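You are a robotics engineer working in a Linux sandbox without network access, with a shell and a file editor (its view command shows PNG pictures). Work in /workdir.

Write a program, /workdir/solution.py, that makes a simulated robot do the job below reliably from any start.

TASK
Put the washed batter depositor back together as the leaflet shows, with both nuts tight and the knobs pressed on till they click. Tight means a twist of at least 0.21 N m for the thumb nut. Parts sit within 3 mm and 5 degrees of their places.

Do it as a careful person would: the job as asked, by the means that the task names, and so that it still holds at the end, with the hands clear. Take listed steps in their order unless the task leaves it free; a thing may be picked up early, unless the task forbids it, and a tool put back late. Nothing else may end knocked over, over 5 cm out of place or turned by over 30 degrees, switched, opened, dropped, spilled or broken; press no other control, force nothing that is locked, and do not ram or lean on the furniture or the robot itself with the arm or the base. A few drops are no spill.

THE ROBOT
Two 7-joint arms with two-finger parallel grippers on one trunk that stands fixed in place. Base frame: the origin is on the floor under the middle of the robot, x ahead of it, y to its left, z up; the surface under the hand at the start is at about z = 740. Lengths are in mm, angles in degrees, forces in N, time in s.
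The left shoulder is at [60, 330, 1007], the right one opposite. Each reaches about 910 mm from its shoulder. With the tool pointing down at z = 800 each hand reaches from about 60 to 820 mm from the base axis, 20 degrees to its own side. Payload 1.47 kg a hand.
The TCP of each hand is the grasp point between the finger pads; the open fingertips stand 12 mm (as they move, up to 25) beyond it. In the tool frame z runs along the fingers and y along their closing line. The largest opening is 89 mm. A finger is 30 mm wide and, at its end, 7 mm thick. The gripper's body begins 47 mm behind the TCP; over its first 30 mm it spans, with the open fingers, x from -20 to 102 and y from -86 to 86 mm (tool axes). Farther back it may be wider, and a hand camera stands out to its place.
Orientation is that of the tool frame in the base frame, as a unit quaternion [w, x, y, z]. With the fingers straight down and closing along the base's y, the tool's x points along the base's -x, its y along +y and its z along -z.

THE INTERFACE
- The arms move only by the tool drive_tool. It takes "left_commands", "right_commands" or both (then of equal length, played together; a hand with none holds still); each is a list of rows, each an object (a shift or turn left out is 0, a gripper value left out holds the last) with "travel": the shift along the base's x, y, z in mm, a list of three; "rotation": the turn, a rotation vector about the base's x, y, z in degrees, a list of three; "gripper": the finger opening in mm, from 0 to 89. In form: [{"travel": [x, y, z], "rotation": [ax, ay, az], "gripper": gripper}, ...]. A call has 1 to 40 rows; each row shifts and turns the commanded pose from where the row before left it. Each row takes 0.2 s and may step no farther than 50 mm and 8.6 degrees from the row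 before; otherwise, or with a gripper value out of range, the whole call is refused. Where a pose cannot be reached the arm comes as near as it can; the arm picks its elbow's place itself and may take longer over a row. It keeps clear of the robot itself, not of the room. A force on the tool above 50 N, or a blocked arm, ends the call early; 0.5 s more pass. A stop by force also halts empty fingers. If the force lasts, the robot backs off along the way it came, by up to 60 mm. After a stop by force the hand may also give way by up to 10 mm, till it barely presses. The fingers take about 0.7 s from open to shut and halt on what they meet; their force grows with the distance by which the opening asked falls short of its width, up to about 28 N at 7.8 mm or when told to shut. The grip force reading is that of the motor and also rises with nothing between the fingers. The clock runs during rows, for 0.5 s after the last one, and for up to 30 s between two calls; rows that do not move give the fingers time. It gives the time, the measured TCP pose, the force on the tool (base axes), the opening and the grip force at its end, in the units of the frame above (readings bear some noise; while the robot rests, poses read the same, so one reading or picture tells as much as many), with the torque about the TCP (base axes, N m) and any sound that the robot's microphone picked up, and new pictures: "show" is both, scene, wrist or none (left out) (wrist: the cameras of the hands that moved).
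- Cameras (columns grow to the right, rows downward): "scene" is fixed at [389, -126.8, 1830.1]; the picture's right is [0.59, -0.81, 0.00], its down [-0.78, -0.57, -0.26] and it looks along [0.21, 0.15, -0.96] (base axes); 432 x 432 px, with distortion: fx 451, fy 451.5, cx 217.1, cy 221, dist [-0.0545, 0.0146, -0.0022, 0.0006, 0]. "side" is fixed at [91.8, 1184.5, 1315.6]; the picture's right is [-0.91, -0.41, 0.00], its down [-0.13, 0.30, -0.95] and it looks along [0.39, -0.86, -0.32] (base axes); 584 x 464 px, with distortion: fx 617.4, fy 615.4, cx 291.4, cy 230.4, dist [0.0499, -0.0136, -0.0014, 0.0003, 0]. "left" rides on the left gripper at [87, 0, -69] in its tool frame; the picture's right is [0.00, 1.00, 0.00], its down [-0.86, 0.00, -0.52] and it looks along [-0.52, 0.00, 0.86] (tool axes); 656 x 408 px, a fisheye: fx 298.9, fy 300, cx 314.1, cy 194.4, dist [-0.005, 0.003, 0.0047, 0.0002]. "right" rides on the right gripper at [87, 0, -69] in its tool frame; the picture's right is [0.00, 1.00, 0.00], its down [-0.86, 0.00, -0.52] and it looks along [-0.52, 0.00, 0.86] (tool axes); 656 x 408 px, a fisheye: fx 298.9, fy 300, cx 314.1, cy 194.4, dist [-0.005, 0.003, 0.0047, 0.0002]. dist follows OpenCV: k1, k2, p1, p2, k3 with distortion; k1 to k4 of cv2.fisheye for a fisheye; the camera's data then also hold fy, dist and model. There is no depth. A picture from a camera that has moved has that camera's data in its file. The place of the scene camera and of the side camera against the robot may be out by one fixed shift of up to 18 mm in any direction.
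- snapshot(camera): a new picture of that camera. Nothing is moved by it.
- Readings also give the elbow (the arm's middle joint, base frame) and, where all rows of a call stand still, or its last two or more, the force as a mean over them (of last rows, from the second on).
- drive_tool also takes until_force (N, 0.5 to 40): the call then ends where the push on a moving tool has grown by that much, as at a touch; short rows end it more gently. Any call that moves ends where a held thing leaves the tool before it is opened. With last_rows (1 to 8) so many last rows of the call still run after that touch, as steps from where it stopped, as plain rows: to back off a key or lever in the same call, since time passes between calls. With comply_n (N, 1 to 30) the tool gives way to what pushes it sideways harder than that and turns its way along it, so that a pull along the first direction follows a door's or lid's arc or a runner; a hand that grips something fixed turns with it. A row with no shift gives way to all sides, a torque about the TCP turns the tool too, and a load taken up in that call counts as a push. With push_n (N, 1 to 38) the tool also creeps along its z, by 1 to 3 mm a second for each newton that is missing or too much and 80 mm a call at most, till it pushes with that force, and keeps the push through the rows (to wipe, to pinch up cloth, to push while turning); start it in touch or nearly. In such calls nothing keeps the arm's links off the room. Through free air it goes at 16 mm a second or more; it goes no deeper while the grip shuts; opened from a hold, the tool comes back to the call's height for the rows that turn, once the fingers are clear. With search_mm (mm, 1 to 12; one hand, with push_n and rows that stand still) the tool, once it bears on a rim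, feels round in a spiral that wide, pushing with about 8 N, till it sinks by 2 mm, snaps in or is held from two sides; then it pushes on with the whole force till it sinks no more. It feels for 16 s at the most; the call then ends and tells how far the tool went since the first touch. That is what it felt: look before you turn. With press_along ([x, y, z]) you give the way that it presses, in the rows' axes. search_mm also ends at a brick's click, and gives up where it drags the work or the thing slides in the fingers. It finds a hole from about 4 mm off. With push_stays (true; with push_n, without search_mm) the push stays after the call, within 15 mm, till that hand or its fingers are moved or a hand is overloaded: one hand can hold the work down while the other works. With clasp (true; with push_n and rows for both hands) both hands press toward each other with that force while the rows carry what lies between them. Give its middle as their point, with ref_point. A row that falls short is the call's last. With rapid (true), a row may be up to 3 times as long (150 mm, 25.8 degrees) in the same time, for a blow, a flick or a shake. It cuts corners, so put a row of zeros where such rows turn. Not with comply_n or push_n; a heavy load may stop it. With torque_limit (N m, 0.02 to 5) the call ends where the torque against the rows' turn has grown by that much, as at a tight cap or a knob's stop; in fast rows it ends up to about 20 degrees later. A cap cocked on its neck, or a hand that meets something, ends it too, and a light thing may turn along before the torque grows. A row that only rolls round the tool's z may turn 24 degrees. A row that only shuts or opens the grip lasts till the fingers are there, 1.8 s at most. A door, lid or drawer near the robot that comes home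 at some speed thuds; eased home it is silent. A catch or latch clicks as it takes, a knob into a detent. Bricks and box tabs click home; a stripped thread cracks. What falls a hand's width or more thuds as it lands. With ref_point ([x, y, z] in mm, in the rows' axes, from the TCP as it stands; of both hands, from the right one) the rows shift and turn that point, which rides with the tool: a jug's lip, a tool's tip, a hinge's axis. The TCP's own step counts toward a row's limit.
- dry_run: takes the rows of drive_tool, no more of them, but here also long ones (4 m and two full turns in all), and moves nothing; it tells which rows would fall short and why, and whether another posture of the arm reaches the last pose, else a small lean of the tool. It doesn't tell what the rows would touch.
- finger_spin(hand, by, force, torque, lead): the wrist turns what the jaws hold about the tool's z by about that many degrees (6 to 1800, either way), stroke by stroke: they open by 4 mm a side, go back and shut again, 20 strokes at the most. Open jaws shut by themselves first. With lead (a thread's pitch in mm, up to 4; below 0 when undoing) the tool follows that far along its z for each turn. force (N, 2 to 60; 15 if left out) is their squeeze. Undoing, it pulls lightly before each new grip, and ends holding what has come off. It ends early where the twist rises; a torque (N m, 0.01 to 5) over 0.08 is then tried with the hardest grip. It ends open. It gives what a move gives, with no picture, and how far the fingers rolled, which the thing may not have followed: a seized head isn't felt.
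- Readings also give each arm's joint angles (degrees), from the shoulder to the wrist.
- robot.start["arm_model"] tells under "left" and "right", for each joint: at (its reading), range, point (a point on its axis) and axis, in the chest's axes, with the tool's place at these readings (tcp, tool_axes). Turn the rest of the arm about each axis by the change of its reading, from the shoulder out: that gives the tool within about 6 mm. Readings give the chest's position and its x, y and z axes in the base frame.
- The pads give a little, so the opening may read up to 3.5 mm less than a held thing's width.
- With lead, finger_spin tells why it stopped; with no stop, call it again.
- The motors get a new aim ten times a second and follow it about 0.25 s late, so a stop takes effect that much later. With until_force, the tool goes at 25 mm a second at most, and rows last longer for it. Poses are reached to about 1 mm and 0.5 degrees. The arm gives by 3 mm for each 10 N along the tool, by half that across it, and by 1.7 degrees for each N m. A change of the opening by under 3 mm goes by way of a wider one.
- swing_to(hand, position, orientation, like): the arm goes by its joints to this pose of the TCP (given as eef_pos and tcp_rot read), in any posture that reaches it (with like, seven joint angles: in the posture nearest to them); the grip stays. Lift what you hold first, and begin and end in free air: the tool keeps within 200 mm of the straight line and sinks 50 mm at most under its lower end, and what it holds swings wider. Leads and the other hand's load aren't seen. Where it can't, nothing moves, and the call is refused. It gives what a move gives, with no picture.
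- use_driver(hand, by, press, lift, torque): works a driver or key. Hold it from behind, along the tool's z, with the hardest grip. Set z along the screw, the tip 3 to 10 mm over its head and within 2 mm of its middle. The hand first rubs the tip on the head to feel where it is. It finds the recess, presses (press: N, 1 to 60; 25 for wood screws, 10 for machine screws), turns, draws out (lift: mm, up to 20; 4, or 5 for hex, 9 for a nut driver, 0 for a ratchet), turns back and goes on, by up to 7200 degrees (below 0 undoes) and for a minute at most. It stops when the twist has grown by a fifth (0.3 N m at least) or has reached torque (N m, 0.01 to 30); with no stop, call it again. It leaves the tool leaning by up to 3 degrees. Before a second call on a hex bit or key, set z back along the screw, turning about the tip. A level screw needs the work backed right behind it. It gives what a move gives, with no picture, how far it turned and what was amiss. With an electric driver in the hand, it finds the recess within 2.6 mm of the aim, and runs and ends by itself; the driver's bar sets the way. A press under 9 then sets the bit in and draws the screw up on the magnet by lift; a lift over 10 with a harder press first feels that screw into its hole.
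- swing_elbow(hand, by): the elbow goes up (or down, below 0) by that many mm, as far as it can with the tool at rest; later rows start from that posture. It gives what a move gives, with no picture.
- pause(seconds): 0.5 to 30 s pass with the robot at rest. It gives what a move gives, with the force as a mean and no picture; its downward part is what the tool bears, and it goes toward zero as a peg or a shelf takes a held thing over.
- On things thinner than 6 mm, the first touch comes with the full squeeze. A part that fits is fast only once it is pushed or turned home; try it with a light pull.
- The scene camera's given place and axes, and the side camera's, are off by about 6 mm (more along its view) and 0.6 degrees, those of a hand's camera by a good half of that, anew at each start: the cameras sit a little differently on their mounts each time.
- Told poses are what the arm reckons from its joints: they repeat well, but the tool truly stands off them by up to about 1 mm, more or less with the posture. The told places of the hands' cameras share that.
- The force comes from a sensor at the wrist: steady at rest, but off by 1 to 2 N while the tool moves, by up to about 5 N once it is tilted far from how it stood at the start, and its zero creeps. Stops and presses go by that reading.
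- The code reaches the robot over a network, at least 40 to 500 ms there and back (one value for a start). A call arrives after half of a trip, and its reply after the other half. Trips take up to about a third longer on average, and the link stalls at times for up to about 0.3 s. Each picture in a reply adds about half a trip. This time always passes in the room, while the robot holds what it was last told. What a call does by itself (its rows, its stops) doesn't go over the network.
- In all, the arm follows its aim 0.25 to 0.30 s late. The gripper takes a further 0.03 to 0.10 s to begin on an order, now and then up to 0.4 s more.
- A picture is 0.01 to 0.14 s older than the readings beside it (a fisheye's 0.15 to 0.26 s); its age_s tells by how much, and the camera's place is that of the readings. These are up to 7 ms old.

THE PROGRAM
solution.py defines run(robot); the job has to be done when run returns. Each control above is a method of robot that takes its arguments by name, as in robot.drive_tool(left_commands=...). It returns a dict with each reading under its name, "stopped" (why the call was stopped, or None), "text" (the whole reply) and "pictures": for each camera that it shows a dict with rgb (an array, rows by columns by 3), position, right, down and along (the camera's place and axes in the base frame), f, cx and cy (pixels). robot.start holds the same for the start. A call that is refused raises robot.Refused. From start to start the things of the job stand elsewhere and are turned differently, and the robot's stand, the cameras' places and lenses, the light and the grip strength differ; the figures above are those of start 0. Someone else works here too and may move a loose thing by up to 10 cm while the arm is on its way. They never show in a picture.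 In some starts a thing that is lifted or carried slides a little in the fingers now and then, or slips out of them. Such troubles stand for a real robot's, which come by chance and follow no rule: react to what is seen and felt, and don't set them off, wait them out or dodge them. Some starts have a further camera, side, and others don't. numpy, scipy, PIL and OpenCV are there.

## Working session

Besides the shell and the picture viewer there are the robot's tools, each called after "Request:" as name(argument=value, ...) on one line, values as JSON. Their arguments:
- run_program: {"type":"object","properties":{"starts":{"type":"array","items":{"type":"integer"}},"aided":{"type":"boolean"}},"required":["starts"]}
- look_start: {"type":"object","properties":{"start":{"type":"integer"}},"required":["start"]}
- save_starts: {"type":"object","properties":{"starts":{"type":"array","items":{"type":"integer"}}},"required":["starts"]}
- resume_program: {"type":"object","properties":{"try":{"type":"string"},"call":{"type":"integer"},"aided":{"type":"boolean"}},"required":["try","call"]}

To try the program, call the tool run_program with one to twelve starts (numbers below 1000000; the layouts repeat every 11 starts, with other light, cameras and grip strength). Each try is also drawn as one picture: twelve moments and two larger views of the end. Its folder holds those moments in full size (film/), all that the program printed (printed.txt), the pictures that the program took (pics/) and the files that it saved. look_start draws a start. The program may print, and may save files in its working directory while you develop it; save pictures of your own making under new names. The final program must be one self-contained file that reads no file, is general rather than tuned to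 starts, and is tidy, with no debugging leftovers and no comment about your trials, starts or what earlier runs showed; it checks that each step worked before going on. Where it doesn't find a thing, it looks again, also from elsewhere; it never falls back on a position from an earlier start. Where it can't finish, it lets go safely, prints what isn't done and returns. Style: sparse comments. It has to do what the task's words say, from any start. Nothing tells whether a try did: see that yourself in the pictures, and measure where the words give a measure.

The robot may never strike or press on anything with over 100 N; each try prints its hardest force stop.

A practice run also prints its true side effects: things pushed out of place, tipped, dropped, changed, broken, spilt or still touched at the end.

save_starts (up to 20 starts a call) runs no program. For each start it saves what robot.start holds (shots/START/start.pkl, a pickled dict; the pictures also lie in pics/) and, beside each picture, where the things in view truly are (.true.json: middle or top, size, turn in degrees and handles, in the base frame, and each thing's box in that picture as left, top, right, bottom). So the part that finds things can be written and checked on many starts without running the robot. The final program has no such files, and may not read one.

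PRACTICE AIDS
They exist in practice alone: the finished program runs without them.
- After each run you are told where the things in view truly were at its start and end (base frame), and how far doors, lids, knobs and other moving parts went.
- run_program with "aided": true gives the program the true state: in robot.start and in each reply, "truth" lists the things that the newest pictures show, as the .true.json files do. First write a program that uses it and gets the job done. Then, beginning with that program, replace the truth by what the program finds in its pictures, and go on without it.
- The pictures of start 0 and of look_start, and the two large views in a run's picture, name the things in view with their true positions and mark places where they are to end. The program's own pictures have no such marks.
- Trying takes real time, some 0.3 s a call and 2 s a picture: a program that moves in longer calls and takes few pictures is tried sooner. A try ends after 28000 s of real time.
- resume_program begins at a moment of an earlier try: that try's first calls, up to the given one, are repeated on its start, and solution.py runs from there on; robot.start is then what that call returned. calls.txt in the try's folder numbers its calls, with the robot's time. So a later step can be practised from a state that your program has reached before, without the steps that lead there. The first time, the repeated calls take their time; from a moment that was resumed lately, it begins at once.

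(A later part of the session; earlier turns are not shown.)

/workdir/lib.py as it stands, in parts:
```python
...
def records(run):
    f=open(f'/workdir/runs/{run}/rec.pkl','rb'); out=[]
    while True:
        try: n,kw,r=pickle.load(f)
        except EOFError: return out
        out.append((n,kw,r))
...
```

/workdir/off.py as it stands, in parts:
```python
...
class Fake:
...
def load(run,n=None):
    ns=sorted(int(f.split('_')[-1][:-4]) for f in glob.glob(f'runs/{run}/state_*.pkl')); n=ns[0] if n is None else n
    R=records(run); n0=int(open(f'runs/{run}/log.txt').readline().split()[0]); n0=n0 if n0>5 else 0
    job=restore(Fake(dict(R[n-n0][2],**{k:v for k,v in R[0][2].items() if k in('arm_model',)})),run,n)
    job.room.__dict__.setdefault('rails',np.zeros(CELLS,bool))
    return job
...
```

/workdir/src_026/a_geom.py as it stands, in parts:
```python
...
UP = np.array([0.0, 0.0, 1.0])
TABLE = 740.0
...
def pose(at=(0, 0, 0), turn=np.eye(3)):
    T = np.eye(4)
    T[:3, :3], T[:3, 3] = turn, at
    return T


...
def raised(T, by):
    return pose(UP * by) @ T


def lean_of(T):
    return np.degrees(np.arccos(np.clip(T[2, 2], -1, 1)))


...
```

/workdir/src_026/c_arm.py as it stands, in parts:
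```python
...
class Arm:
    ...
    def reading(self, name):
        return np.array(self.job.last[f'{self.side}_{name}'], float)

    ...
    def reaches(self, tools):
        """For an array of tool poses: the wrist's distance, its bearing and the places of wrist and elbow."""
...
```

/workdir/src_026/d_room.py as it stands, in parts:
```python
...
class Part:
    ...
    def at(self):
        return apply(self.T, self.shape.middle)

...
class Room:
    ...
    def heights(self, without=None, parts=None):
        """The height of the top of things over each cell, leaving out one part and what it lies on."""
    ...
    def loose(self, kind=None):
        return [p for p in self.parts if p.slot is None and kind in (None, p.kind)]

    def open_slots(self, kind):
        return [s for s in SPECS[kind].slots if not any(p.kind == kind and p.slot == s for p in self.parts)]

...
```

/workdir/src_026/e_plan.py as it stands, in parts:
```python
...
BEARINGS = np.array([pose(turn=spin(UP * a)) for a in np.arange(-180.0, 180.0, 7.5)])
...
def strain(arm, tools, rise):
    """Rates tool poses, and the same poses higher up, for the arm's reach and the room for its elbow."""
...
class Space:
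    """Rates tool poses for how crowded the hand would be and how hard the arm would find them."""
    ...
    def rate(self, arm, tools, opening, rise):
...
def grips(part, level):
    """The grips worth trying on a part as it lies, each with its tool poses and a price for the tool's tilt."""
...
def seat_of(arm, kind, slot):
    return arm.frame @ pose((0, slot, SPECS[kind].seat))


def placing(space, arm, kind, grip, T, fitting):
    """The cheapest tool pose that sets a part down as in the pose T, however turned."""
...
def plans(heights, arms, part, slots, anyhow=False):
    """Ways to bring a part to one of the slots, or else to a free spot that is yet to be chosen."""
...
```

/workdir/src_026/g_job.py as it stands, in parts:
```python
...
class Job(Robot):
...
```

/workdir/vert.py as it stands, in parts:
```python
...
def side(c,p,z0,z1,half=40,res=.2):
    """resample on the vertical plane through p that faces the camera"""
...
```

Request:
run_program(starts=[90,91,92,93,94,95,96,97,98,99], aided=true)

```text
start 90: the program ran to its end; ended at 1855 s after 620 calls; force stops 0; side effects: none; picture: runs/026_start90/film.png
truly, at the start (base frame, mm): nozzle middle [753.0, 189.0, 762.0], turned 102.0 degrees; seal ring middle [378.0, 209.0, 743.0], turned -127.0 degrees; barrel middle [698.0, 383.0, 772.0], turned -135.0 degrees; piston middle [549.0, 554.0, 792.0], turned 26.0 degrees; nozzle middle [783.0, 89.0, 762.0], turned -153.0 degrees; seal ring middle [498.0, -107.0, 743.0], turned 9.0 degrees; barrel middle [547.0, 385.0, 772.0], turned -9.0 degrees; piston middle [530.0, 485.0, 792.0], turned -10.0 degrees; nozzle middle [663.0, 471.0, 762.0], turned 110.0 degrees; seal ring middle [580.0, -43.0, 743.0], turned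 -78.0 degrees; barrel middle [564.0, 197.0, 772.0], turned 93.0 degrees; piston middle [805.0, 357.0, 792.0], turned 85.0 degrees; clamp plate middle [678.0, -192.0, 760.0], turned 0.0 degrees; push bar middle [661.0, -259.0, 760.0], turned 3.0 degrees; knob middle [603.0, 102.0, 750.0], turned 70.0 degrees; knob middle [538.0, -301.0, 750.0], turned 52.0 degrees
truly, at the end (base frame, mm): nozzle middle [677.0, 71.0, 800.0], turned -33.0 degrees; seal ring middle [677.0, 133.0, 812.0], turned 124.0 degrees; barrel middle [677.0, 71.0, 847.0], turned -158.0 degrees; piston middle [678.0, 133.0, 867.0], turned -18.0 degrees; nozzle middle [677.0, 9.0, 800.0], turned 125.0 degrees; seal ring middle [678.0, 9.0, 812.0], turned 49.0 degrees; barrel middle [678.0, 9.0, 847.0], turned 35.0 degrees; piston middle [678.0, 71.0, 867.0], turned -62.0 degrees; nozzle middle [678.0, 133.0, 800.0], turned 95.0 degrees; seal ring middle [677.0, 71.0, 812.0], turned -72.0 degrees; barrel middle [678.0, 133.0, 847.0], turned 86.0 degrees; piston middle [678.0, 9.0, 867.0], turned 2.0 degrees; clamp plate middle [678.0, 71.0, 869.0], turned 90.0 degrees; push bar middle [678.0, 72.0, 904.0], turned 90.0 degrees; knob middle [678.0, 133.0, 918.0], turned 151.0 degrees; knob middle [678.0, 9.0, 918.0], turned 74.0 degrees

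start 91: the program ran to its end; ended at 1698 s after 701 calls; force stops 0; side effects: none; picture: runs/026_start91/film.png
truly, at the start (base frame, mm): nozzle middle [578.0, -95.0, 768.0], turned 97.0 degrees; seal ring middle [513.0, -103.0, 743.0], turned 115.0 degrees; barrel middle [683.0, 338.0, 772.0], turned 109.0 degrees; piston middle [417.0, -39.0, 792.0], turned -130.0 degrees; nozzle middle [795.0, 53.0, 762.0], turned -32.0 degrees; seal ring middle [508.0, -405.0, 743.0], turned 140.0 degrees; barrel middle [620.0, 202.0, 772.0], turned 176.0 degrees; piston middle [402.0, 183.0, 792.0], turned 89.0 degrees; nozzle middle [747.0, 218.0, 762.0], turned 160.0 degrees; seal ring middle [593.0, -101.0, 743.0], turned 180.0 degrees; barrel middle [475.0, 114.0, 772.0], turned 138.0 degrees; piston middle [860.0, 248.0, 792.0], turned 113.0 degrees; clamp plate middle [678.0, -392.0, 760.0], turned 0.0 degrees; push bar middle [654.0, -462.0, 760.0], turned 7.0 degrees; knob middle [568.0, 13.0, 750.0], turned -173.0 degrees; knob middle [588.0, -316.0, 750.0], turned -19.0 degrees
truly, at the end (base frame, mm): nozzle middle [678.0, -192.0, 800.0], turned 157.0 degrees; seal ring middle [678.0, -192.0, 812.0], turned -15.0 degrees; barrel middle [678.0, -68.0, 847.0], turned 42.0 degrees; piston middle [678.0, -192.0, 867.0], turned 140.0 degrees; nozzle middle [678.0, -130.0, 800.0], turned -69.0 degrees; seal ring middle [678.0, -130.0, 812.0], turned 49.0 degrees; barrel middle [678.0, -130.0, 847.0], turned -169.0 degrees; piston middle [679.0, -67.0, 867.0], turned -24.0 degrees; nozzle middle [678.0, -68.0, 800.0], turned 93.0 degrees; seal ring middle [677.0, -67.0, 812.0], turned 126.0 degrees; barrel middle [678.0, -192.0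, 847.0], turned 168.0 degrees; piston middle [678.0, -130.0, 867.0], turned 61.0 degrees; clamp plate middle [678.0, -129.0, 869.0], turned -90.0 degrees; push bar middle [679.0, -129.0, 904.0], turned -90.0 degrees; knob middle [678.0, -192.0, 918.0], turned 44.0 degrees; knob middle [678.0, -130.0, 918.0], turned -19.0 degrees

start 92: the program ran to its end; ended at 1763 s after 709 calls; force stops 0; side effects: none; picture: runs/026_start92/film.png
truly, at the start (base frame, mm): nozzle middle [486.0, 3.0, 762.0], turned 80.0 degrees; seal ring middle [491.0, -183.0, 743.0], turned -8.0 degrees; barrel middle [506.0, 99.0, 772.0], turned -45.0 degrees; piston middle [809.0, 269.0, 792.0], turned -174.0 degrees; nozzle middle [526.0, 338.0, 762.0], turned 178.0 degrees; seal ring middle [465.0, 181.0, 743.0], turned 2.0 degrees; barrel middle [737.0, 316.0, 772.0], turned 157.0 degrees; piston middle [732.0, 397.0, 792.0], turned -72.0 degrees; nozzle middle [735.0, 119.0, 762.0], turned -141.0 degrees; seal ring middle [437.0, 254.0, 743.0], turned -102.0 degrees; barrel middle [628.0, 304.0, 772.0], turned -91.0 degrees; piston middle [523.0, 402.0, 792.0], turned -2.0 degrees; clamp plate middle [678.0, -292.0, 760.0], turned 0.0 degrees; push bar middle [702.0, -358.0, 760.0], turned 2.0 degrees; knob middle [634.0, -206.0, 750.0], turned 84.0 degrees; knob middle [777.0, -150.0, 750.0], turned 52.0 degrees
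truly, at the end (base frame, mm): nozzle middle [678.0, -92.0, 800.0], turned 20.0 degrees; seal ring middle [677.0, -92.0, 812.0], turned -92.0 degrees; barrel middle [678.0, -30.0, 847.0], turned -30.0 degrees; piston middle [679.0, -91.0, 867.0], turned 148.0 degrees; nozzle middle [678.0, 32.0, 800.0], turned 111.0 degrees; seal ring middle [678.0, 32.0, 812.0], turned -62.0 degrees; barrel middle [678.0, 32.0, 847.0], turned 150.0 degrees; piston middle [678.0, 32.0, 867.0], turned -95.0 degrees; nozzle middle [678.0, -29.0, 800.0], turned -12.0 degrees; seal ring middle [677.0, -29.0, 812.0], turned 89.0 degrees; barrel middle [678.0, -91.0, 847.0], turned -76.0 degrees; piston middle [678.0, -30.0, 867.0], turned 28.0 degrees; clamp plate middle [678.0, -30.0, 869.0], turned 90.0 degrees; push bar middle [678.0, -29.0, 904.0], turned 90.0 degrees; knob middle [678.0, 32.0, 918.0], turned 16.0 degrees; knob middle [679.0, -91.0, 918.0], turned -68.0 degrees

start 93: the program ran to its end; ended at 1374 s after 760 calls; force stops 0; side effects: none; picture: runs/026_start93/film.png
truly, at the start (base frame, mm): nozzle middle [615.0, 232.0, 762.0], turned 73.0 degrees; seal ring middle [788.0, 28.0, 743.0], turned -160.0 degrees; barrel middle [536.0, 135.0, 772.0], turned 66.0 degrees; piston middle [446.0, 245.0, 792.0], turned 101.0 degrees; nozzle middle [761.0, 104.0, 762.0], turned -167.0 degrees; seal ring middle [777.0, 265.0, 743.0], turned 145.0 degrees; barrel middle [537.0, 254.0, 772.0], turned 84.0 degrees; piston middle [652.0, 478.0, 792.0], turned -56.0 degrees; nozzle middle [754.0, 251.0, 762.0], turned 139.0 degrees; seal ring middle [568.0, 421.0, 743.0], turned -85.0 degrees; barrel middle [664.0, 616.0, 772.0], turned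 91.0 degrees; piston middle [822.0, 410.0, 792.0], turned -31.0 degrees; clamp plate middle [678.0, -142.0, 760.0], turned 0.0 degrees; push bar middle [658.0, -207.0, 760.0], turned 1.0 degrees; knob middle [449.0, 149.0, 750.0], turned 175.0 degrees; knob middle [598.0, -64.0, 750.0], turned -50.0 degrees
truly, at the end (base frame, mm): nozzle middle [678.0, 120.0, 800.0], turned -17.0 degrees; seal ring middle [677.0, 181.0, 812.0], turned 126.0 degrees; barrel middle [677.0, 120.0, 847.0], turned 58.0 degrees; piston middle [446.0, 245.0, 792.0], turned 101.0 degrees; nozzle middle [678.0, 57.0, 800.0], turned 95.0 degrees; seal ring middle [679.0, 58.0, 812.0], turned 54.0 degrees; barrel middle [678.0, 182.0, 847.0], turned 83.0 degrees; piston middle [652.0, 478.0, 792.0], turned -56.0 degrees; nozzle middle [678.0, 182.0, 800.0], turned 57.0 degrees; seal ring middle [678.0, 120.0, 812.0], turned -112.0 degrees; barrel middle [678.0, 58.0, 847.0], turned 45.0 degrees; piston middle [822.0, 410.0, 792.0], turned -31.0 degrees; clamp plate middle [678.0, 121.0, 869.0], turned 90.0 degrees; push bar middle [658.0, -207.0, 760.0], turned 1.0 degrees; knob middle [449.0, 149.0, 750.0], turned 175.0 degrees; knob middle [598.0, -64.0, 750.0], turned -50.0 degrees
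GAVE UP a nut could not be fitted

start 94: the program ran to its end; ended at 1838 s after 656 calls; force stops 0; side effects: none; picture: runs/026_start94/film.png
truly, at the start (base frame, mm): nozzle middle [476.0, 123.0, 762.0], turned 135.0 degrees; seal ring middle [742.0, -88.0, 743.0], turned 90.0 degrees; barrel middle [775.0, 324.0, 772.0], turned 118.0 degrees; piston middle [695.0, 330.0, 792.0], turned -175.0 degrees; nozzle middle [566.0, -18.0, 762.0], turned 59.0 degrees; seal ring middle [583.0, 288.0, 743.0], turned 72.0 degrees; barrel middle [700.0, 394.0, 772.0], turned 99.0 degrees; piston middle [613.0, 482.0, 792.0], turned 148.0 degrees; nozzle middle [627.0, 360.0, 762.0], turned 111.0 degrees; seal ring middle [516.0, 224.0, 743.0], turned 89.0 degrees; barrel middle [835.0, 187.0, 772.0], turned -159.0 degrees; piston middle [481.0, 295.0, 792.0], turned 116.0 degrees; clamp plate middle [678.0, -292.0, 760.0], turned 0.0 degrees; push bar middle [678.0, -359.0, 760.0], turned -2.0 degrees; knob middle [778.0, -217.0, 750.0], turned 29.0 degrees; knob middle [828.0, -131.0, 750.0], turned -141.0 degrees
truly, at the end (base frame, mm): nozzle middle [679.0, 32.0, 800.0], turned 143.0 degrees; barrel middle [678.0, -30.0, 847.0], turned 88.0 degrees; piston middle [678.0, -31.0, 867.0], turned 162.0 degrees; nozzle middle [678.0, -92.0, 800.0], turned -2.0 degrees; seal ring middle [678.0, -31.0, 812.0], turned 101.0 degrees; barrel middle [678.0, 33.0, 847.0], turned 92.0 degrees; piston middle [678.0, -91.0, 867.0], turned 104.0 degrees; nozzle middle [678.0, -30.0, 800.0], turned -2.0 degrees; seal ring middle [679.0, 33.0, 812.0], turned 0.0 degrees; barrel middle [678.0, -92.0, 847.0], turned 149.0 degrees; piston middle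 [678.0, 33.0, 867.0], turned 161.0 degrees; clamp plate middle [678.0, -30.0, 869.0], turned 90.0 degrees; push bar middle [678.0, -30.0, 904.0], turned 90.0 degrees; knob middle [678.0, -31.0, 918.0], turned -31.0 degrees; knob middle [678.0, 33.0, 918.0], turned -171.0 degrees; knob middle [678.0, -91.0, 918.0], turned 148.0 degrees

start 95: the program ran to its end; ended at 1706 s after 639 calls; force stops 0; side effects: none; picture: runs/026_start95/film.png
truly, at the start (base frame, mm): nozzle middle [454.0, 30.0, 762.0], turned 110.0 degrees; seal ring middle [541.0, -89.0, 743.0], turned 19.0 degrees; barrel middle [520.0, 174.0, 772.0], turned 133.0 degrees; piston middle [564.0, 540.0, 792.0], turned 38.0 degrees; nozzle middle [599.0, 431.0, 762.0], turned 138.0 degrees; seal ring middle [584.0, 56.0, 743.0], turned 72.0 degrees; barrel middle [387.0, 133.0, 772.0], turned 26.0 degrees; piston middle [782.0, 203.0, 792.0], turned 133.0 degrees; nozzle middle [740.0, 74.0, 762.0], turned 152.0 degrees; seal ring middle [438.0, -134.0, 743.0], turned -40.0 degrees; barrel middle [754.0, 396.0, 772.0], turned -92.0 degrees; piston middle [692.0, 368.0, 792.0], turned 172.0 degrees; clamp plate middle [678.0, -192.0, 760.0], turned 0.0 degrees; push bar middle [677.0, -266.0, 760.0], turned -1.0 degrees; knob middle [791.0, -89.0, 750.0], turned -94.0 degrees; knob middle [470.0, -53.0, 750.0], turned -60.0 degrees
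truly, at the end (base frame, mm): nozzle middle [677.0, 70.0, 800.0], turned 88.0 degrees; seal ring middle [678.0, 70.0, 812.0], turned 7.0 degrees; barrel middle [677.0, 70.0, 847.0], turned 51.0 degrees; piston middle [678.0, 70.0, 867.0], turned 8.0 degrees; nozzle middle [678.0, 132.0, 800.0], turned 122.0 degrees; seal ring middle [678.0, 133.0, 812.0], turned 96.0 degrees; barrel middle [678.0, 132.0, 847.0], turned 26.0 degrees; piston middle [678.0, 8.0, 867.0], turned 73.0 degrees; nozzle middle [678.0, 8.0, 800.0], turned 54.0 degrees; seal ring middle [678.0, 8.0, 812.0], turned 44.0 degrees; barrel middle [679.0, 8.0, 847.0], turned -137.0 degrees; piston middle [678.0, 132.0, 867.0], turned 44.0 degrees; clamp plate middle [678.0, 69.0, 869.0], turned 90.0 degrees; push bar middle [678.0, 70.0, 904.0], turned 90.0 degrees; knob middle [678.0, 70.0, 918.0], turned -140.0 degrees; knob middle [678.0, 132.0, 918.0], turned 172.0 degrees

start 96: the program ran to its end; ended at 1722 s after 674 calls; force stops 0; side effects: none; picture: runs/026_start96/film.png
truly, at the start (base frame, mm): nozzle middle [523.0, 453.0, 762.0], turned 56.0 degrees; seal ring middle [760.0, 232.0, 743.0], turned -130.0 degrees; barrel middle [451.0, 228.0, 772.0], turned 71.0 degrees; piston middle [785.0, 418.0, 792.0], turned -121.0 degrees; nozzle middle [596.0, 138.0, 762.0], turned 176.0 degrees; seal ring middle [557.0, 203.0, 743.0], turned 118.0 degrees; barrel middle [763.0, 152.0, 772.0], turned -159.0 degrees; piston middle [667.0, 436.0, 792.0], turned 102.0 degrees; nozzle middle [546.0, 69.0, 762.0], turned 71.0 degrees; seal ring middle [568.0, -56.0, 743.0], turned 44.0 degrees; barrel middle [492.0, 361.0, 772.0], turned 48.0 degrees; piston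 middle [613.0, 549.0, 792.0], turned 5.0 degrees; clamp plate middle [677.0, -197.0, 760.0], turned -1.0 degrees; push bar middle [692.0, -271.0, 760.0], turned -2.0 degrees; knob middle [738.0, -116.0, 750.0], turned 53.0 degrees; knob middle [763.0, 80.0, 750.0], turned 150.0 degrees
truly, at the end (base frame, mm): nozzle middle [679.0, 132.0, 800.0], turned 33.0 degrees; seal ring middle [678.0, 8.0, 812.0], turned -111.0 degrees; barrel middle [679.0, 8.0, 847.0], turned 146.0 degrees; piston middle [679.0, 8.0, 867.0], turned 179.0 degrees; nozzle middle [678.0, 8.0, 800.0], turned 124.0 degrees; seal ring middle [679.0, 131.0, 812.0], turned 120.0 degrees; barrel middle [679.0, 70.0, 847.0], turned 51.0 degrees; piston middle [679.0, 70.0, 867.0], turned 58.0 degrees; nozzle middle [679.0, 70.0, 800.0], turned 64.0 degrees; seal ring middle [679.0, 70.0, 812.0], turned -38.0 degrees; barrel middle [679.0, 131.0, 847.0], turned 25.0 degrees; piston middle [679.0, 132.0, 867.0], turned -62.0 degrees; clamp plate middle [678.0, 70.0, 869.0], turned 90.0 degrees; push bar middle [679.0, 70.0, 904.0], turned 90.0 degrees; knob middle [679.0, 8.0, 918.0], turned -22.0 degrees; knob middle [679.0, 70.0, 918.0], turned 123.0 degrees

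start 97: the program ran to its end; ended at 1550 s after 650 calls; force stops 0; side effects: none; picture: runs/026_start97/film.png
truly, at the start (base frame, mm): nozzle middle [525.0, 83.0, 760.0], turned 42.0 degrees; seal ring middle [522.0, 366.0, 743.0], turned -40.0 degrees; barrel middle [479.0, 277.0, 772.0], turned -76.0 degrees; piston middle [761.0, 457.0, 792.0], turned 49.0 degrees; nozzle middle [536.0, 199.0, 762.0], turned 71.0 degrees; seal ring middle [784.0, 42.0, 743.0], turned 45.0 degrees; barrel middle [609.0, 537.0, 772.0], turned 141.0 degrees; piston middle [783.0, 343.0, 792.0], turned -40.0 degrees; nozzle middle [597.0, 417.0, 762.0], turned 118.0 degrees; seal ring middle [513.0, 108.0, 743.0], turned 29.0 degrees; barrel middle [685.0, 410.0, 772.0], turned -40.0 degrees; piston middle [730.0, 513.0, 792.0], turned -165.0 degrees; clamp plate middle [678.0, -192.0, 760.0], turned 0.0 degrees; push bar middle [678.0, -266.0, 760.0], turned -4.0 degrees; knob middle [588.0, 102.0, 750.0], turned 58.0 degrees; knob middle [594.0, 40.0, 750.0], turned -57.0 degrees
truly, at the end (base frame, mm): nozzle middle [678.0, 8.0, 800.0], turned 20.0 degrees; seal ring middle [679.0, 9.0, 812.0], turned -18.0 degrees; barrel middle [678.0, 132.0, 847.0], turned -92.0 degrees; piston middle [678.0, 9.0, 867.0], turned 4.0 degrees; nozzle middle [678.0, 70.0, 800.0], turned 64.0 degrees; seal ring middle [678.0, 71.0, 812.0], turned -97.0 degrees; barrel middle [678.0, 8.0, 847.0], turned -143.0 degrees; piston middle [678.0, 132.0, 867.0], turned -138.0 degrees; nozzle middle [678.0, 132.0, 800.0], turned 102.0 degrees; seal ring middle [677.0, 132.0, 812.0], turned 31.0 degrees; barrel middle [678.0, 70.0, 847.0], turned -85.0 degrees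; piston middle [678.0, 71.0, 867.0], turned 135.0 degrees; clamp plate middle [678.0, 70.0, 869.0], turned 90.0 degrees; push bar middle [678.0, 71.0, 904.0], turned 90.0 degrees; knob middle [678.0, 71.0, 918.0], turned 65.0 degrees; knob middle [678.0, 9.0, 918.0], turned -42.0 degrees

start 98: the program ran to its end; ended at 1711 s after 638 calls; force stops 0; side effects: none; picture: runs/026_start98/film.png
truly, at the start (base frame, mm): nozzle middle [734.0, 143.0, 762.0], turned -152.0 degrees; seal ring middle [782.0, 38.0, 743.0], turned 134.0 degrees; barrel middle [576.0, 379.0, 772.0], turned 151.0 degrees; piston middle [423.0, 240.0, 792.0], turned 72.0 degrees; nozzle middle [581.0, 213.0, 762.0], turned -159.0 degrees; seal ring middle [390.0, 371.0, 743.0], turned -40.0 degrees; barrel middle [708.0, 458.0, 772.0], turned 124.0 degrees; piston middle [847.0, 464.0, 792.0], turned 161.0 degrees; nozzle middle [492.0, 237.0, 762.0], turned -135.0 degrees; seal ring middle [505.0, -170.0, 743.0], turned -180.0 degrees; barrel middle [827.0, 214.0, 772.0], turned 35.0 degrees; piston middle [638.0, 499.0, 792.0], turned 82.0 degrees; clamp plate middle [678.0, -192.0, 760.0], turned 0.0 degrees; push bar middle [661.0, -268.0, 760.0], turned 7.0 degrees; knob middle [501.0, -269.0, 750.0], turned 47.0 degrees; knob middle [775.0, -95.0, 750.0], turned -142.0 degrees
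truly, at the end (base frame, mm): nozzle middle [678.0, 8.0, 800.0], turned 140.0 degrees; seal ring middle [677.0, 70.0, 812.0], turned 8.0 degrees; barrel middle [678.0, 131.0, 847.0], turned 121.0 degrees; piston middle [678.0, 132.0, 867.0], turned 4.0 degrees; nozzle middle [677.0, 132.0, 800.0], turned -159.0 degrees; seal ring middle [678.0, 132.0, 812.0], turned -170.0 degrees; barrel middle [678.0, 70.0, 847.0], turned 87.0 degrees; piston middle [678.0, 8.0, 867.0], turned 64.0 degrees; nozzle middle [678.0, 70.0, 800.0], turned 166.0 degrees; seal ring middle [678.0, 8.0, 812.0], turned -133.0 degrees; barrel middle [678.0, 8.0, 847.0], turned -47.0 degrees; piston middle [678.0, 70.0, 867.0], turned 53.0 degrees; clamp plate middle [678.0, 70.0, 869.0], turned 90.0 degrees; push bar middle [679.0, 70.0, 904.0], turned 90.0 degrees; knob middle [678.0, 8.0, 918.0], turned -29.0 degrees; knob middle [678.0, 70.0, 918.0], turned 120.0 degrees

start 99: the program ran to its end; ended at 1636 s after 692 calls; force stops 0; side effects: none; picture: runs/026_start99/film.png
truly, at the start (base frame, mm): nozzle middle [584.0, -50.0, 757.0], turned 10.0 degrees; seal ring middle [436.0, 208.0, 743.0], turned -164.0 degrees; barrel middle [502.0, 320.0, 772.0], turned 96.0 degrees; piston middle [505.0, 390.0, 792.0], turned -132.0 degrees; nozzle middle [537.0, 155.0, 762.0], turned 76.0 degrees; seal ring middle [446.0, -207.0, 743.0], turned 72.0 degrees; barrel middle [655.0, 441.0, 772.0], turned 47.0 degrees; piston middle [612.0, 361.0, 792.0], turned 122.0 degrees; nozzle middle [598.0, 49.0, 762.0], turned 139.0 degrees; seal ring middle [589.0, -5.0, 743.0], turned 10.0 degrees; barrel middle [736.0, 363.0, 772.0], turned -138.0 degrees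; piston middle [770.0, 143.0, 792.0], turned 53.0 degrees; clamp plate middle [678.0, -242.0, 760.0], turned 0.0 degrees; push bar middle [680.0, -315.0, 760.0], turned 6.0 degrees; knob middle [504.0, -138.0, 750.0], turned 168.0 degrees; knob middle [469.0, 96.0, 750.0], turned -28.0 degrees
truly, at the end (base frame, mm): nozzle middle [677.0, 20.0, 800.0], turned -138.0 degrees; seal ring middle [678.0, 82.0, 812.0], turned 67.0 degrees; barrel middle [678.0, -42.0, 847.0], turned 111.0 degrees; piston middle [678.0, 82.0, 867.0], turned -177.0 degrees; nozzle middle [678.0, 82.0, 800.0], turned -117.0 degrees; seal ring middle [678.0, -42.0, 812.0], turned -8.0 degrees; barrel middle [677.0, 20.0, 847.0], turned 77.0 degrees; piston middle [677.0, -42.0, 867.0], turned 86.0 degrees; nozzle middle [678.0, -42.0, 800.0], turned 102.0 degrees; seal ring middle [677.0, 20.0, 812.0], turned -6.0 degrees; barrel middle [678.0, 82.0, 847.0], turned -160.0 degrees; piston middle [677.0, 20.0, 867.0], turned 8.0 degrees; clamp plate middle [678.0, 20.0, 869.0], turned 90.0 degrees; push bar middle [678.0, 21.0, 904.0], turned 90.0 degrees; knob middle [677.0, -42.0, 918.0], turned 78.0 degrees; knob middle [678.0, 82.0, 918.0], turned -156.0 degrees
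```

```bash
cd /workdir; ./S 026 400; ./B 026_start93 370 560 150 | grep -v "in slot" | head -50
```

```text
== runs/026_start90 620 cpu 163.79
76:nozzle[it has moved] 
== runs/026_start91 701 cpu 188.17
550:bar[it was not found, or t] 
== runs/026_start92 709 cpu 131.8
120:nozzle[it has moved] 
== runs/026_start93 760 cpu 141.35
359:nut[it has moved] 755 GAVE UP a nut could not be fitted 1 x nut, 3 x 
== runs/026_start94 656 cpu 125.05
379:nut[the nut did not tighte] 382:nut[again it slipped from ] 423:nut[it has moved] 
== runs/026_start95 639 cpu 120.56

== runs/026_start96 674 cpu 137.79
99:nozzle[it has moved] 
== runs/026_start97 650 cpu 140.22
293:barrel[it slipped from the fi] 
== runs/026_start98 638 cpu 114.39
286:barrel[it has moved] 
== runs/026_start99 692 cpu 141.84
162:nozzle[it slipped from the fi] 178:nozzle[the arm fell short] 439:nut[it slipped from the fi] 
372 grip nut 27.5 23.1 [-0.35 -0.34 0.22]
373 in hand [-0.42 -0.05 0.21] 0.56 1.0
377 in hand [ 0.02 -0.03 -0. ] 0.09 1.0
382 CHECKPOINT nut 2 687.5
382 plan nut [450.09 -0.12 749.79] 0 left 0.88 [0. 0.] 39 122.0 [90.11 0. ] 0 
391 sight 1 [449.75 -1.37 740.03] 1.0 free [449.19 -1.32 738.75] 0.27 1.0
391 plan nut [449.75 -1.37 749.03] 0 left 4.38 [0. 0.] 39 122.0 [90.11 0. ] 0 
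393 sight 2 [449.6 -1.47 740.03] 1.0 free [450.16 -1.45 740.34] 1.15 1.0
397 grip nut 27.5 25.3 [0.3 0.57 0.2 ]
398 in hand [0.07 0.05 0.26] 0.44 1.0
402 in hand [ 0.07 0.05 -0.06] 0.45 0.86
410 lowered [1.17 0.4 0.92] [ 0.1 -0.4 0.1]
411 turned [1.17 0.2 8.62] [0.08 0.04 0.01]
412 pulled [1.27 0.2 8.62] [ 0.5 -0.3 0.4]
414 spun [ 1.47 -0. 5.22] None
415 spun [0.97 0.1 2.62] None
416 spun [0.67 0.3 2.42] the twist at the wrist rose to the torque asked for
419 CHECKPOINT nut 1 888.9
419 plan nut [ 470.78 -224.61 749.79] 0 right 27.5 [0. 0.] 39 None [-67.5 0. ] 0 [450. 0.]
425 sight 1 [ 470.91 -225.09 740.79] 1.0 free [ 470.42 -225.04 739.57] 0.29 1.0
425 plan nut [ 470.91 -225.09 749.79] 0 right 31.0 [0. 0.] 39 None [-67.5 0. ] 0 [450. 0.]
427 sight 2 [ 470.67 -225.15 740.79] 1.0 free [ 471.6 -225.1 741.49] 1.54 1.0
431 grip nut 27.5 21.9 [-0.07 -0.35 -0.56]
432 in hand [-0.05 -0.1 -0.08] 0.58 1.0
435 in hand [ 0.04 0. -0.05] 0.2 1.0
440 CHECKPOINT nut 1 921.7
440 plan nut [450.77 -0.86 749.79] 0 right 31.0 [-67.5 0. ] 39 None [-67.5 0. ] 0 [460. -40.]
443 sight 1 [450.38 -1.02 740.79] 1.0 free [450.24 -0.87 739.8 ] 0.93 1.0
443 plan nut [450.38 -1.02 749.79] 0 right 35.0 [-67.5 0. ] 39 None [-67.5 0. ] 0 [460. -30.]
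445 sight 2 [450.36 -0.96 740.79] 1.0 free [450.49 -1.11 740.58] 1.05 1.0
448 grip nut 27.3 21.7 [-0.46 -0.34 0.74]
449 in hand [-0.07 0.09 -0.03] 0.51 1.0
452 in hand [ 0.02 0.01 -0.01] 0.05 1.0
457 CHECKPOINT nut 1 945.9
457 plan nut [460.13 -29.95 749.79] 0 right 35.0 [-67.5 0. ] 39 None [-67.5 0. ] 0 [450. 10.]
460 sight 1 [459.97 -30.1 740.79] 1.0 free [459.8 -29.53 739.15] 0.53 1.0
460 plan nut [459.97 -30.1 749.79] 0 right 39.0 [-67.5 0. ] 39 None [-67.5 0. ] 0 [450. 10.]
462 sight 2 [460.03 -30.02 740.79] 1.0 free [460.21 -30.17 740.64] 1.01 1.0
465 grip nut 27.3 22.0 [ 0.07 -0.28 0.44]
466 in hand [-0.08 0. -0.14] 0.51 1.0
469 in hand [ 0.03 -0.01 -0.01] 0.09 1.0
474 CHECKPOINT nut 1 969.9
474 plan nut [450.14 10.3 749.79] 0 right 39.0 [-67.5 0. ] 39 None [-67.5 0. ] 0 [460. -30.]
477 sight 1 [450.23 10.31 740.79] 1.0 free [450.11 10.64 739.55] 0.71 1.0
477 plan nut [450.23 10.31 749.79] 0 right 43.0 [-67.5 0. ] 39 None [-67.5 0. ] 0 [460. -30.]
479 sight 2 [449.99 10.31 740.79] 0.92 free [450.24 9.86 741. ] 1.26 0.95
482 grip nut 27.3 22.5 [-0.39 -0.11 -0.06]
483 in hand [-0.18 0.06 0. ] 0.34 1.0
486 in hand [ 0.02 0.01 -0.02] 0.05 0.99
491 CHECKPOINT nut 1 993.9
```

```bash
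cd /workdir && cat > x8.py <<'E'
from off import *
run='026_start93'; job=load(run,419)
print([(p.kind,p.at.round(),lean_of(p.T).round(),round(p.score,2),p.misses,p.relays) for p in job.room.loose()])
p=job.room.loose('nut')[0]; sl=job.room.open_slots('nut'); print(sl,[ (a.side,a.elbow_limit,a.rest[:3,3]) for a in job.arms], job.room.sides)
H=job.room.heights(p); S=Space(H)
up=next(g for g,_,a in grips(Part('nut',pose(UP*TABLE)),TABLE) if not a)
for a in job.arms:
    T=seat_of(a,'nut',sl[0]); tools=T@BEARINGS@up.tool
    print(a.side,strain(a,tools,20).round(1)[::2]); print(S.rate(a,raised(tools,.5),35,20).round(1)[::2]); print(placing(S,a,'nut',up,T,True)[0])
    far,b,w,e=a.reaches(tools); print(far[0],b[0],w[0],e[0])
P=plans(H,job.arms,p,sl); print(len(P),[(round(q.cost,1),q.arm.side,q.slot) for q in sorted(P,key=lambda q:q.cost)[:8]])
E
python3 x8.py | sed -e 's/np.float64//g; s/array//g' | tr -s ' '; ./B 026_start93 340 372 150
```

```text
[('knob', ([597., -64., 751.]), (0.0), (1.77), 0, 0), ('knob', ([449., 148., 751.]), (0.0), (1.74), 0, 0), ('piston', ([445., 245., 790.]), (0.0), 1.3, 0, 0), ('knob', ([576., 0., 751.]), (0.0), 1.3, 0, 0), ('nut', ([ 471., -225., 750.]), (0.0), 1.3, 0, 0), ('bar', ([ 659., -207., 761.]), (0.0), 1.3, 0, 0), ('piston', ([821., 410., 790.]), (0.0), 1.3, 0, 0), ('piston', ([650., 478., 790.]), (0.0), 1.3, 0, 0)]
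[-122.0] [('right', (338.0), ([ 480., -284., 1060.])), ('left', (580.0), ([ 480., 330., 1060.]))] [-480. 726.]
right [7.5 inf inf inf 7.3 6.7 6.1 5.8 5.8 5.8 5.8 5.8 5.8 5.8 5.8 5.8 5.8 5.8 5.8 5.8 5.8 5.8 6.3 6.9]
[inf inf inf inf inf inf inf inf inf inf inf inf inf inf inf inf inf inf inf inf inf inf inf inf]
inf
640.7204097735897 27.993499788305954 [ 611.47 -37.01 1150.56] [ 302.5 -201.25 1122.95]
left [inf inf inf inf inf inf inf inf inf inf inf inf inf inf inf inf inf inf inf inf inf inf inf inf]
[inf inf inf inf inf inf inf inf inf inf inf inf inf inf inf inf inf inf inf inf inf inf inf inf]
inf
641.2423649986545 -28.274445863264255 [ 610.65 33.77 1149.8 ] [ 302.57 199.48 1121.03]
10 [((27.5), 'right', None), ((28.4), 'right', None), ((28.8), 'right', None), ((28.9), 'right', None), ((29.2), 'right', None), ((29.4), 'right', None), ((29.6), 'right', None), ((30.0), 'right', None)]
342 in hand [ 0.17 -0.09 0.12] -0.36 0.91
349 lowered [-0.34 0.2 -0.47] [ 0.3 0.1 -2.1]
352 in slot plate [-0.52 0.5 0.39] 0.85 0.67
352 CHECKPOINT nut 2 630.2
352 plan nut [ 712.25 -281.32 749.79] 0 right 7.59 [90. 0.] 39 None [-67.5 0. ] 0 [450. 0.]
357 sight 1 [ 712.2 -281.51 740.79] 1.0 free [ 712.24 -281.76 739.9 ] 0.56 1.0
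357 plan nut [ 712.2 -281.51 749.79] 0 right 11.38 [90. 0.] 39 None [-67.5 0. ] 0 [450. 0.]
359 sight 2 [ 712.18 -281.52 740.79] 0.51 free [ 712.22 -281.58 740.13] 0.82 0.51
359 TROUBLE it has moved
363 CHECKPOINT nut 2 652.3
363 plan nut [ 773.2 -337.02 749.79] 0 right 8.61 [30. 12.] 39 None [-60. 12.] 0 [450.69 -1.19]
367 sight 1 [ 772.83 -336.65 740.79] 1.0 free [ 772.93 -336.7 740.05] 1.08 1.0
367 plan nut [ 772.83 -336.65 749.79] 0 right 12.18 [30. 12.] 39 None [-60. 12.] 0 [450.69 -1.19]
369 sight 2 [ 772.56 -336.65 740.79] 0.99 free [ 773.5 -336.11 741.81] 2.01 1.0
372 grip nut 27.5 23.1 [-0.35 -0.34 0.22]
```

```bash
cd /workdir && cat > x9.py <<'E'
from off import *
import os
rows=[]
for run in ('026_start93','026_start91','024_start78','024_start71','023_start56','023_start60','021_start34','021_start38','021_start36','022_start45','020_start23','020_start27','020_start25','019_start5','019_start1','019_start3'):
    if not os.path.exists(f'runs/{run}/rec.pkl'): continue
    R=records(run); job=Job(Fake(R[0][2])); best=[]
    for i,(n,kw,r) in enumerate(R):
        if isinstance(r,dict):
            job.last=r
            for a in job.arms:
                far=a.reaches(a.tool)[0]
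                if far>641: best.append((round(float(far),1),float(a.reading('joint angles')[3]),i,a.side[0]))
    print(run,job.arms[0].shoulder.round(1),len(best),sorted(best)[-4:]); rows+=best
rows=np.array([r[:2] for r in rows])
for lo in np.arange(641,650,1.):
    m=(rows[:,0]>=lo)&(rows[:,0]<lo+1)
    if m.any(): print(lo,m.sum(),np.percentile(rows[m,1],[0,50,100]))
E
python3 x9.py
```

```text
026_start93 [  60.1 -330.1 1007. ] 2 [(641.2, 38.9, 351, 'r'), (641.6, 38.9, 352, 'r')]
026_start91 [  59.9 -329.8 1006.9] 15 [(645.2, 35.4, 434, 'r'), (645.3, 33.9, 433, 'r'), (645.4, 34.4, 455, 'r'), (645.5, 34.5, 454, 'r')]
024_start78 [  60.1 -329.9 1006.9] 127 [(646.4, 12.7, 956, 'r'), (646.4, 12.7, 957, 'r'), (646.4, 13.7, 927, 'r'), (646.4, 31.5, 898, 'r')]
024_start71 [  60.  -330.1 1007. ] 0 []
023_start56 [  59.9 -330.1 1007. ] 18 [(645.7, 34.9, 792, 'r'), (645.9, 34.8, 789, 'r'), (645.9, 34.8, 790, 'r'), (646.1, 34.4, 788, 'r')]
023_start60 [  60.2 -329.8 1007.2] 14 [(646.2, 32.6, 417, 'r'), (646.3, 32.4, 418, 'r'), (646.7, 31.3, 419, 'r'), (646.8, 31.3, 420, 'r')]
021_start34 [  60.1 -330.  1007. ] 20 [(644.9, 35.1, 468, 'r'), (644.9, 35.1, 469, 'r'), (645.5, 34.7, 472, 'r'), (645.7, 35.0, 470, 'r')]
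021_start38 [  60.  -330.  1006.9] 22 [(645.3, 35.5, 374, 'r'), (645.5, 34.6, 378, 'r'), (645.6, 34.7, 393, 'r'), (646.0, 33.6, 372, 'r')]
021_start36 [  60.  -330.  1007.3] 9 [(645.8, 33.7, 422, 'r'), (646.2, 32.4, 424, 'r'), (646.2, 33.1, 425, 'r'), (646.8, 31.6, 423, 'r')]
022_start45 [  59.9 -330.  1007.1] 17 [(645.5, 34.4, 561, 'l'), (645.5, 34.4, 563, 'l'), (645.5, 34.5, 562, 'l'), (646.3, 32.8, 568, 'l')]
020_start23 [  59.9 -330.  1007.1] 2 [(641.8, 39.8, 122, 'l'), (644.0, 36.7, 194, 'l')]
020_start27 [  60.  -330.1 1007. ] 17 [(645.6, 34.4, 343, 'r'), (645.6, 34.6, 288, 'l'), (646.0, 33.4, 345, 'r'), (646.1, 33.5, 347, 'r')]
020_start25 [  60.  -330.1 1007. ] 15 [(645.3, 34.6, 392, 'r'), (645.3, 35.1, 373, 'r'), (645.4, 33.8, 97, 'l'), (645.8, 33.9, 372, 'r')]
641.0 31 [38.2 39.8 40.7]
642.0 15 [ 6.  38.8 39.8]
643.0 22 [ 8.2 36.7 38.4]
644.0 44 [ 9.5 35.3 37.2]
645.0 130 [10.4 12.3 36.1]
646.0 36 [11.5 13.4 34.4]
```

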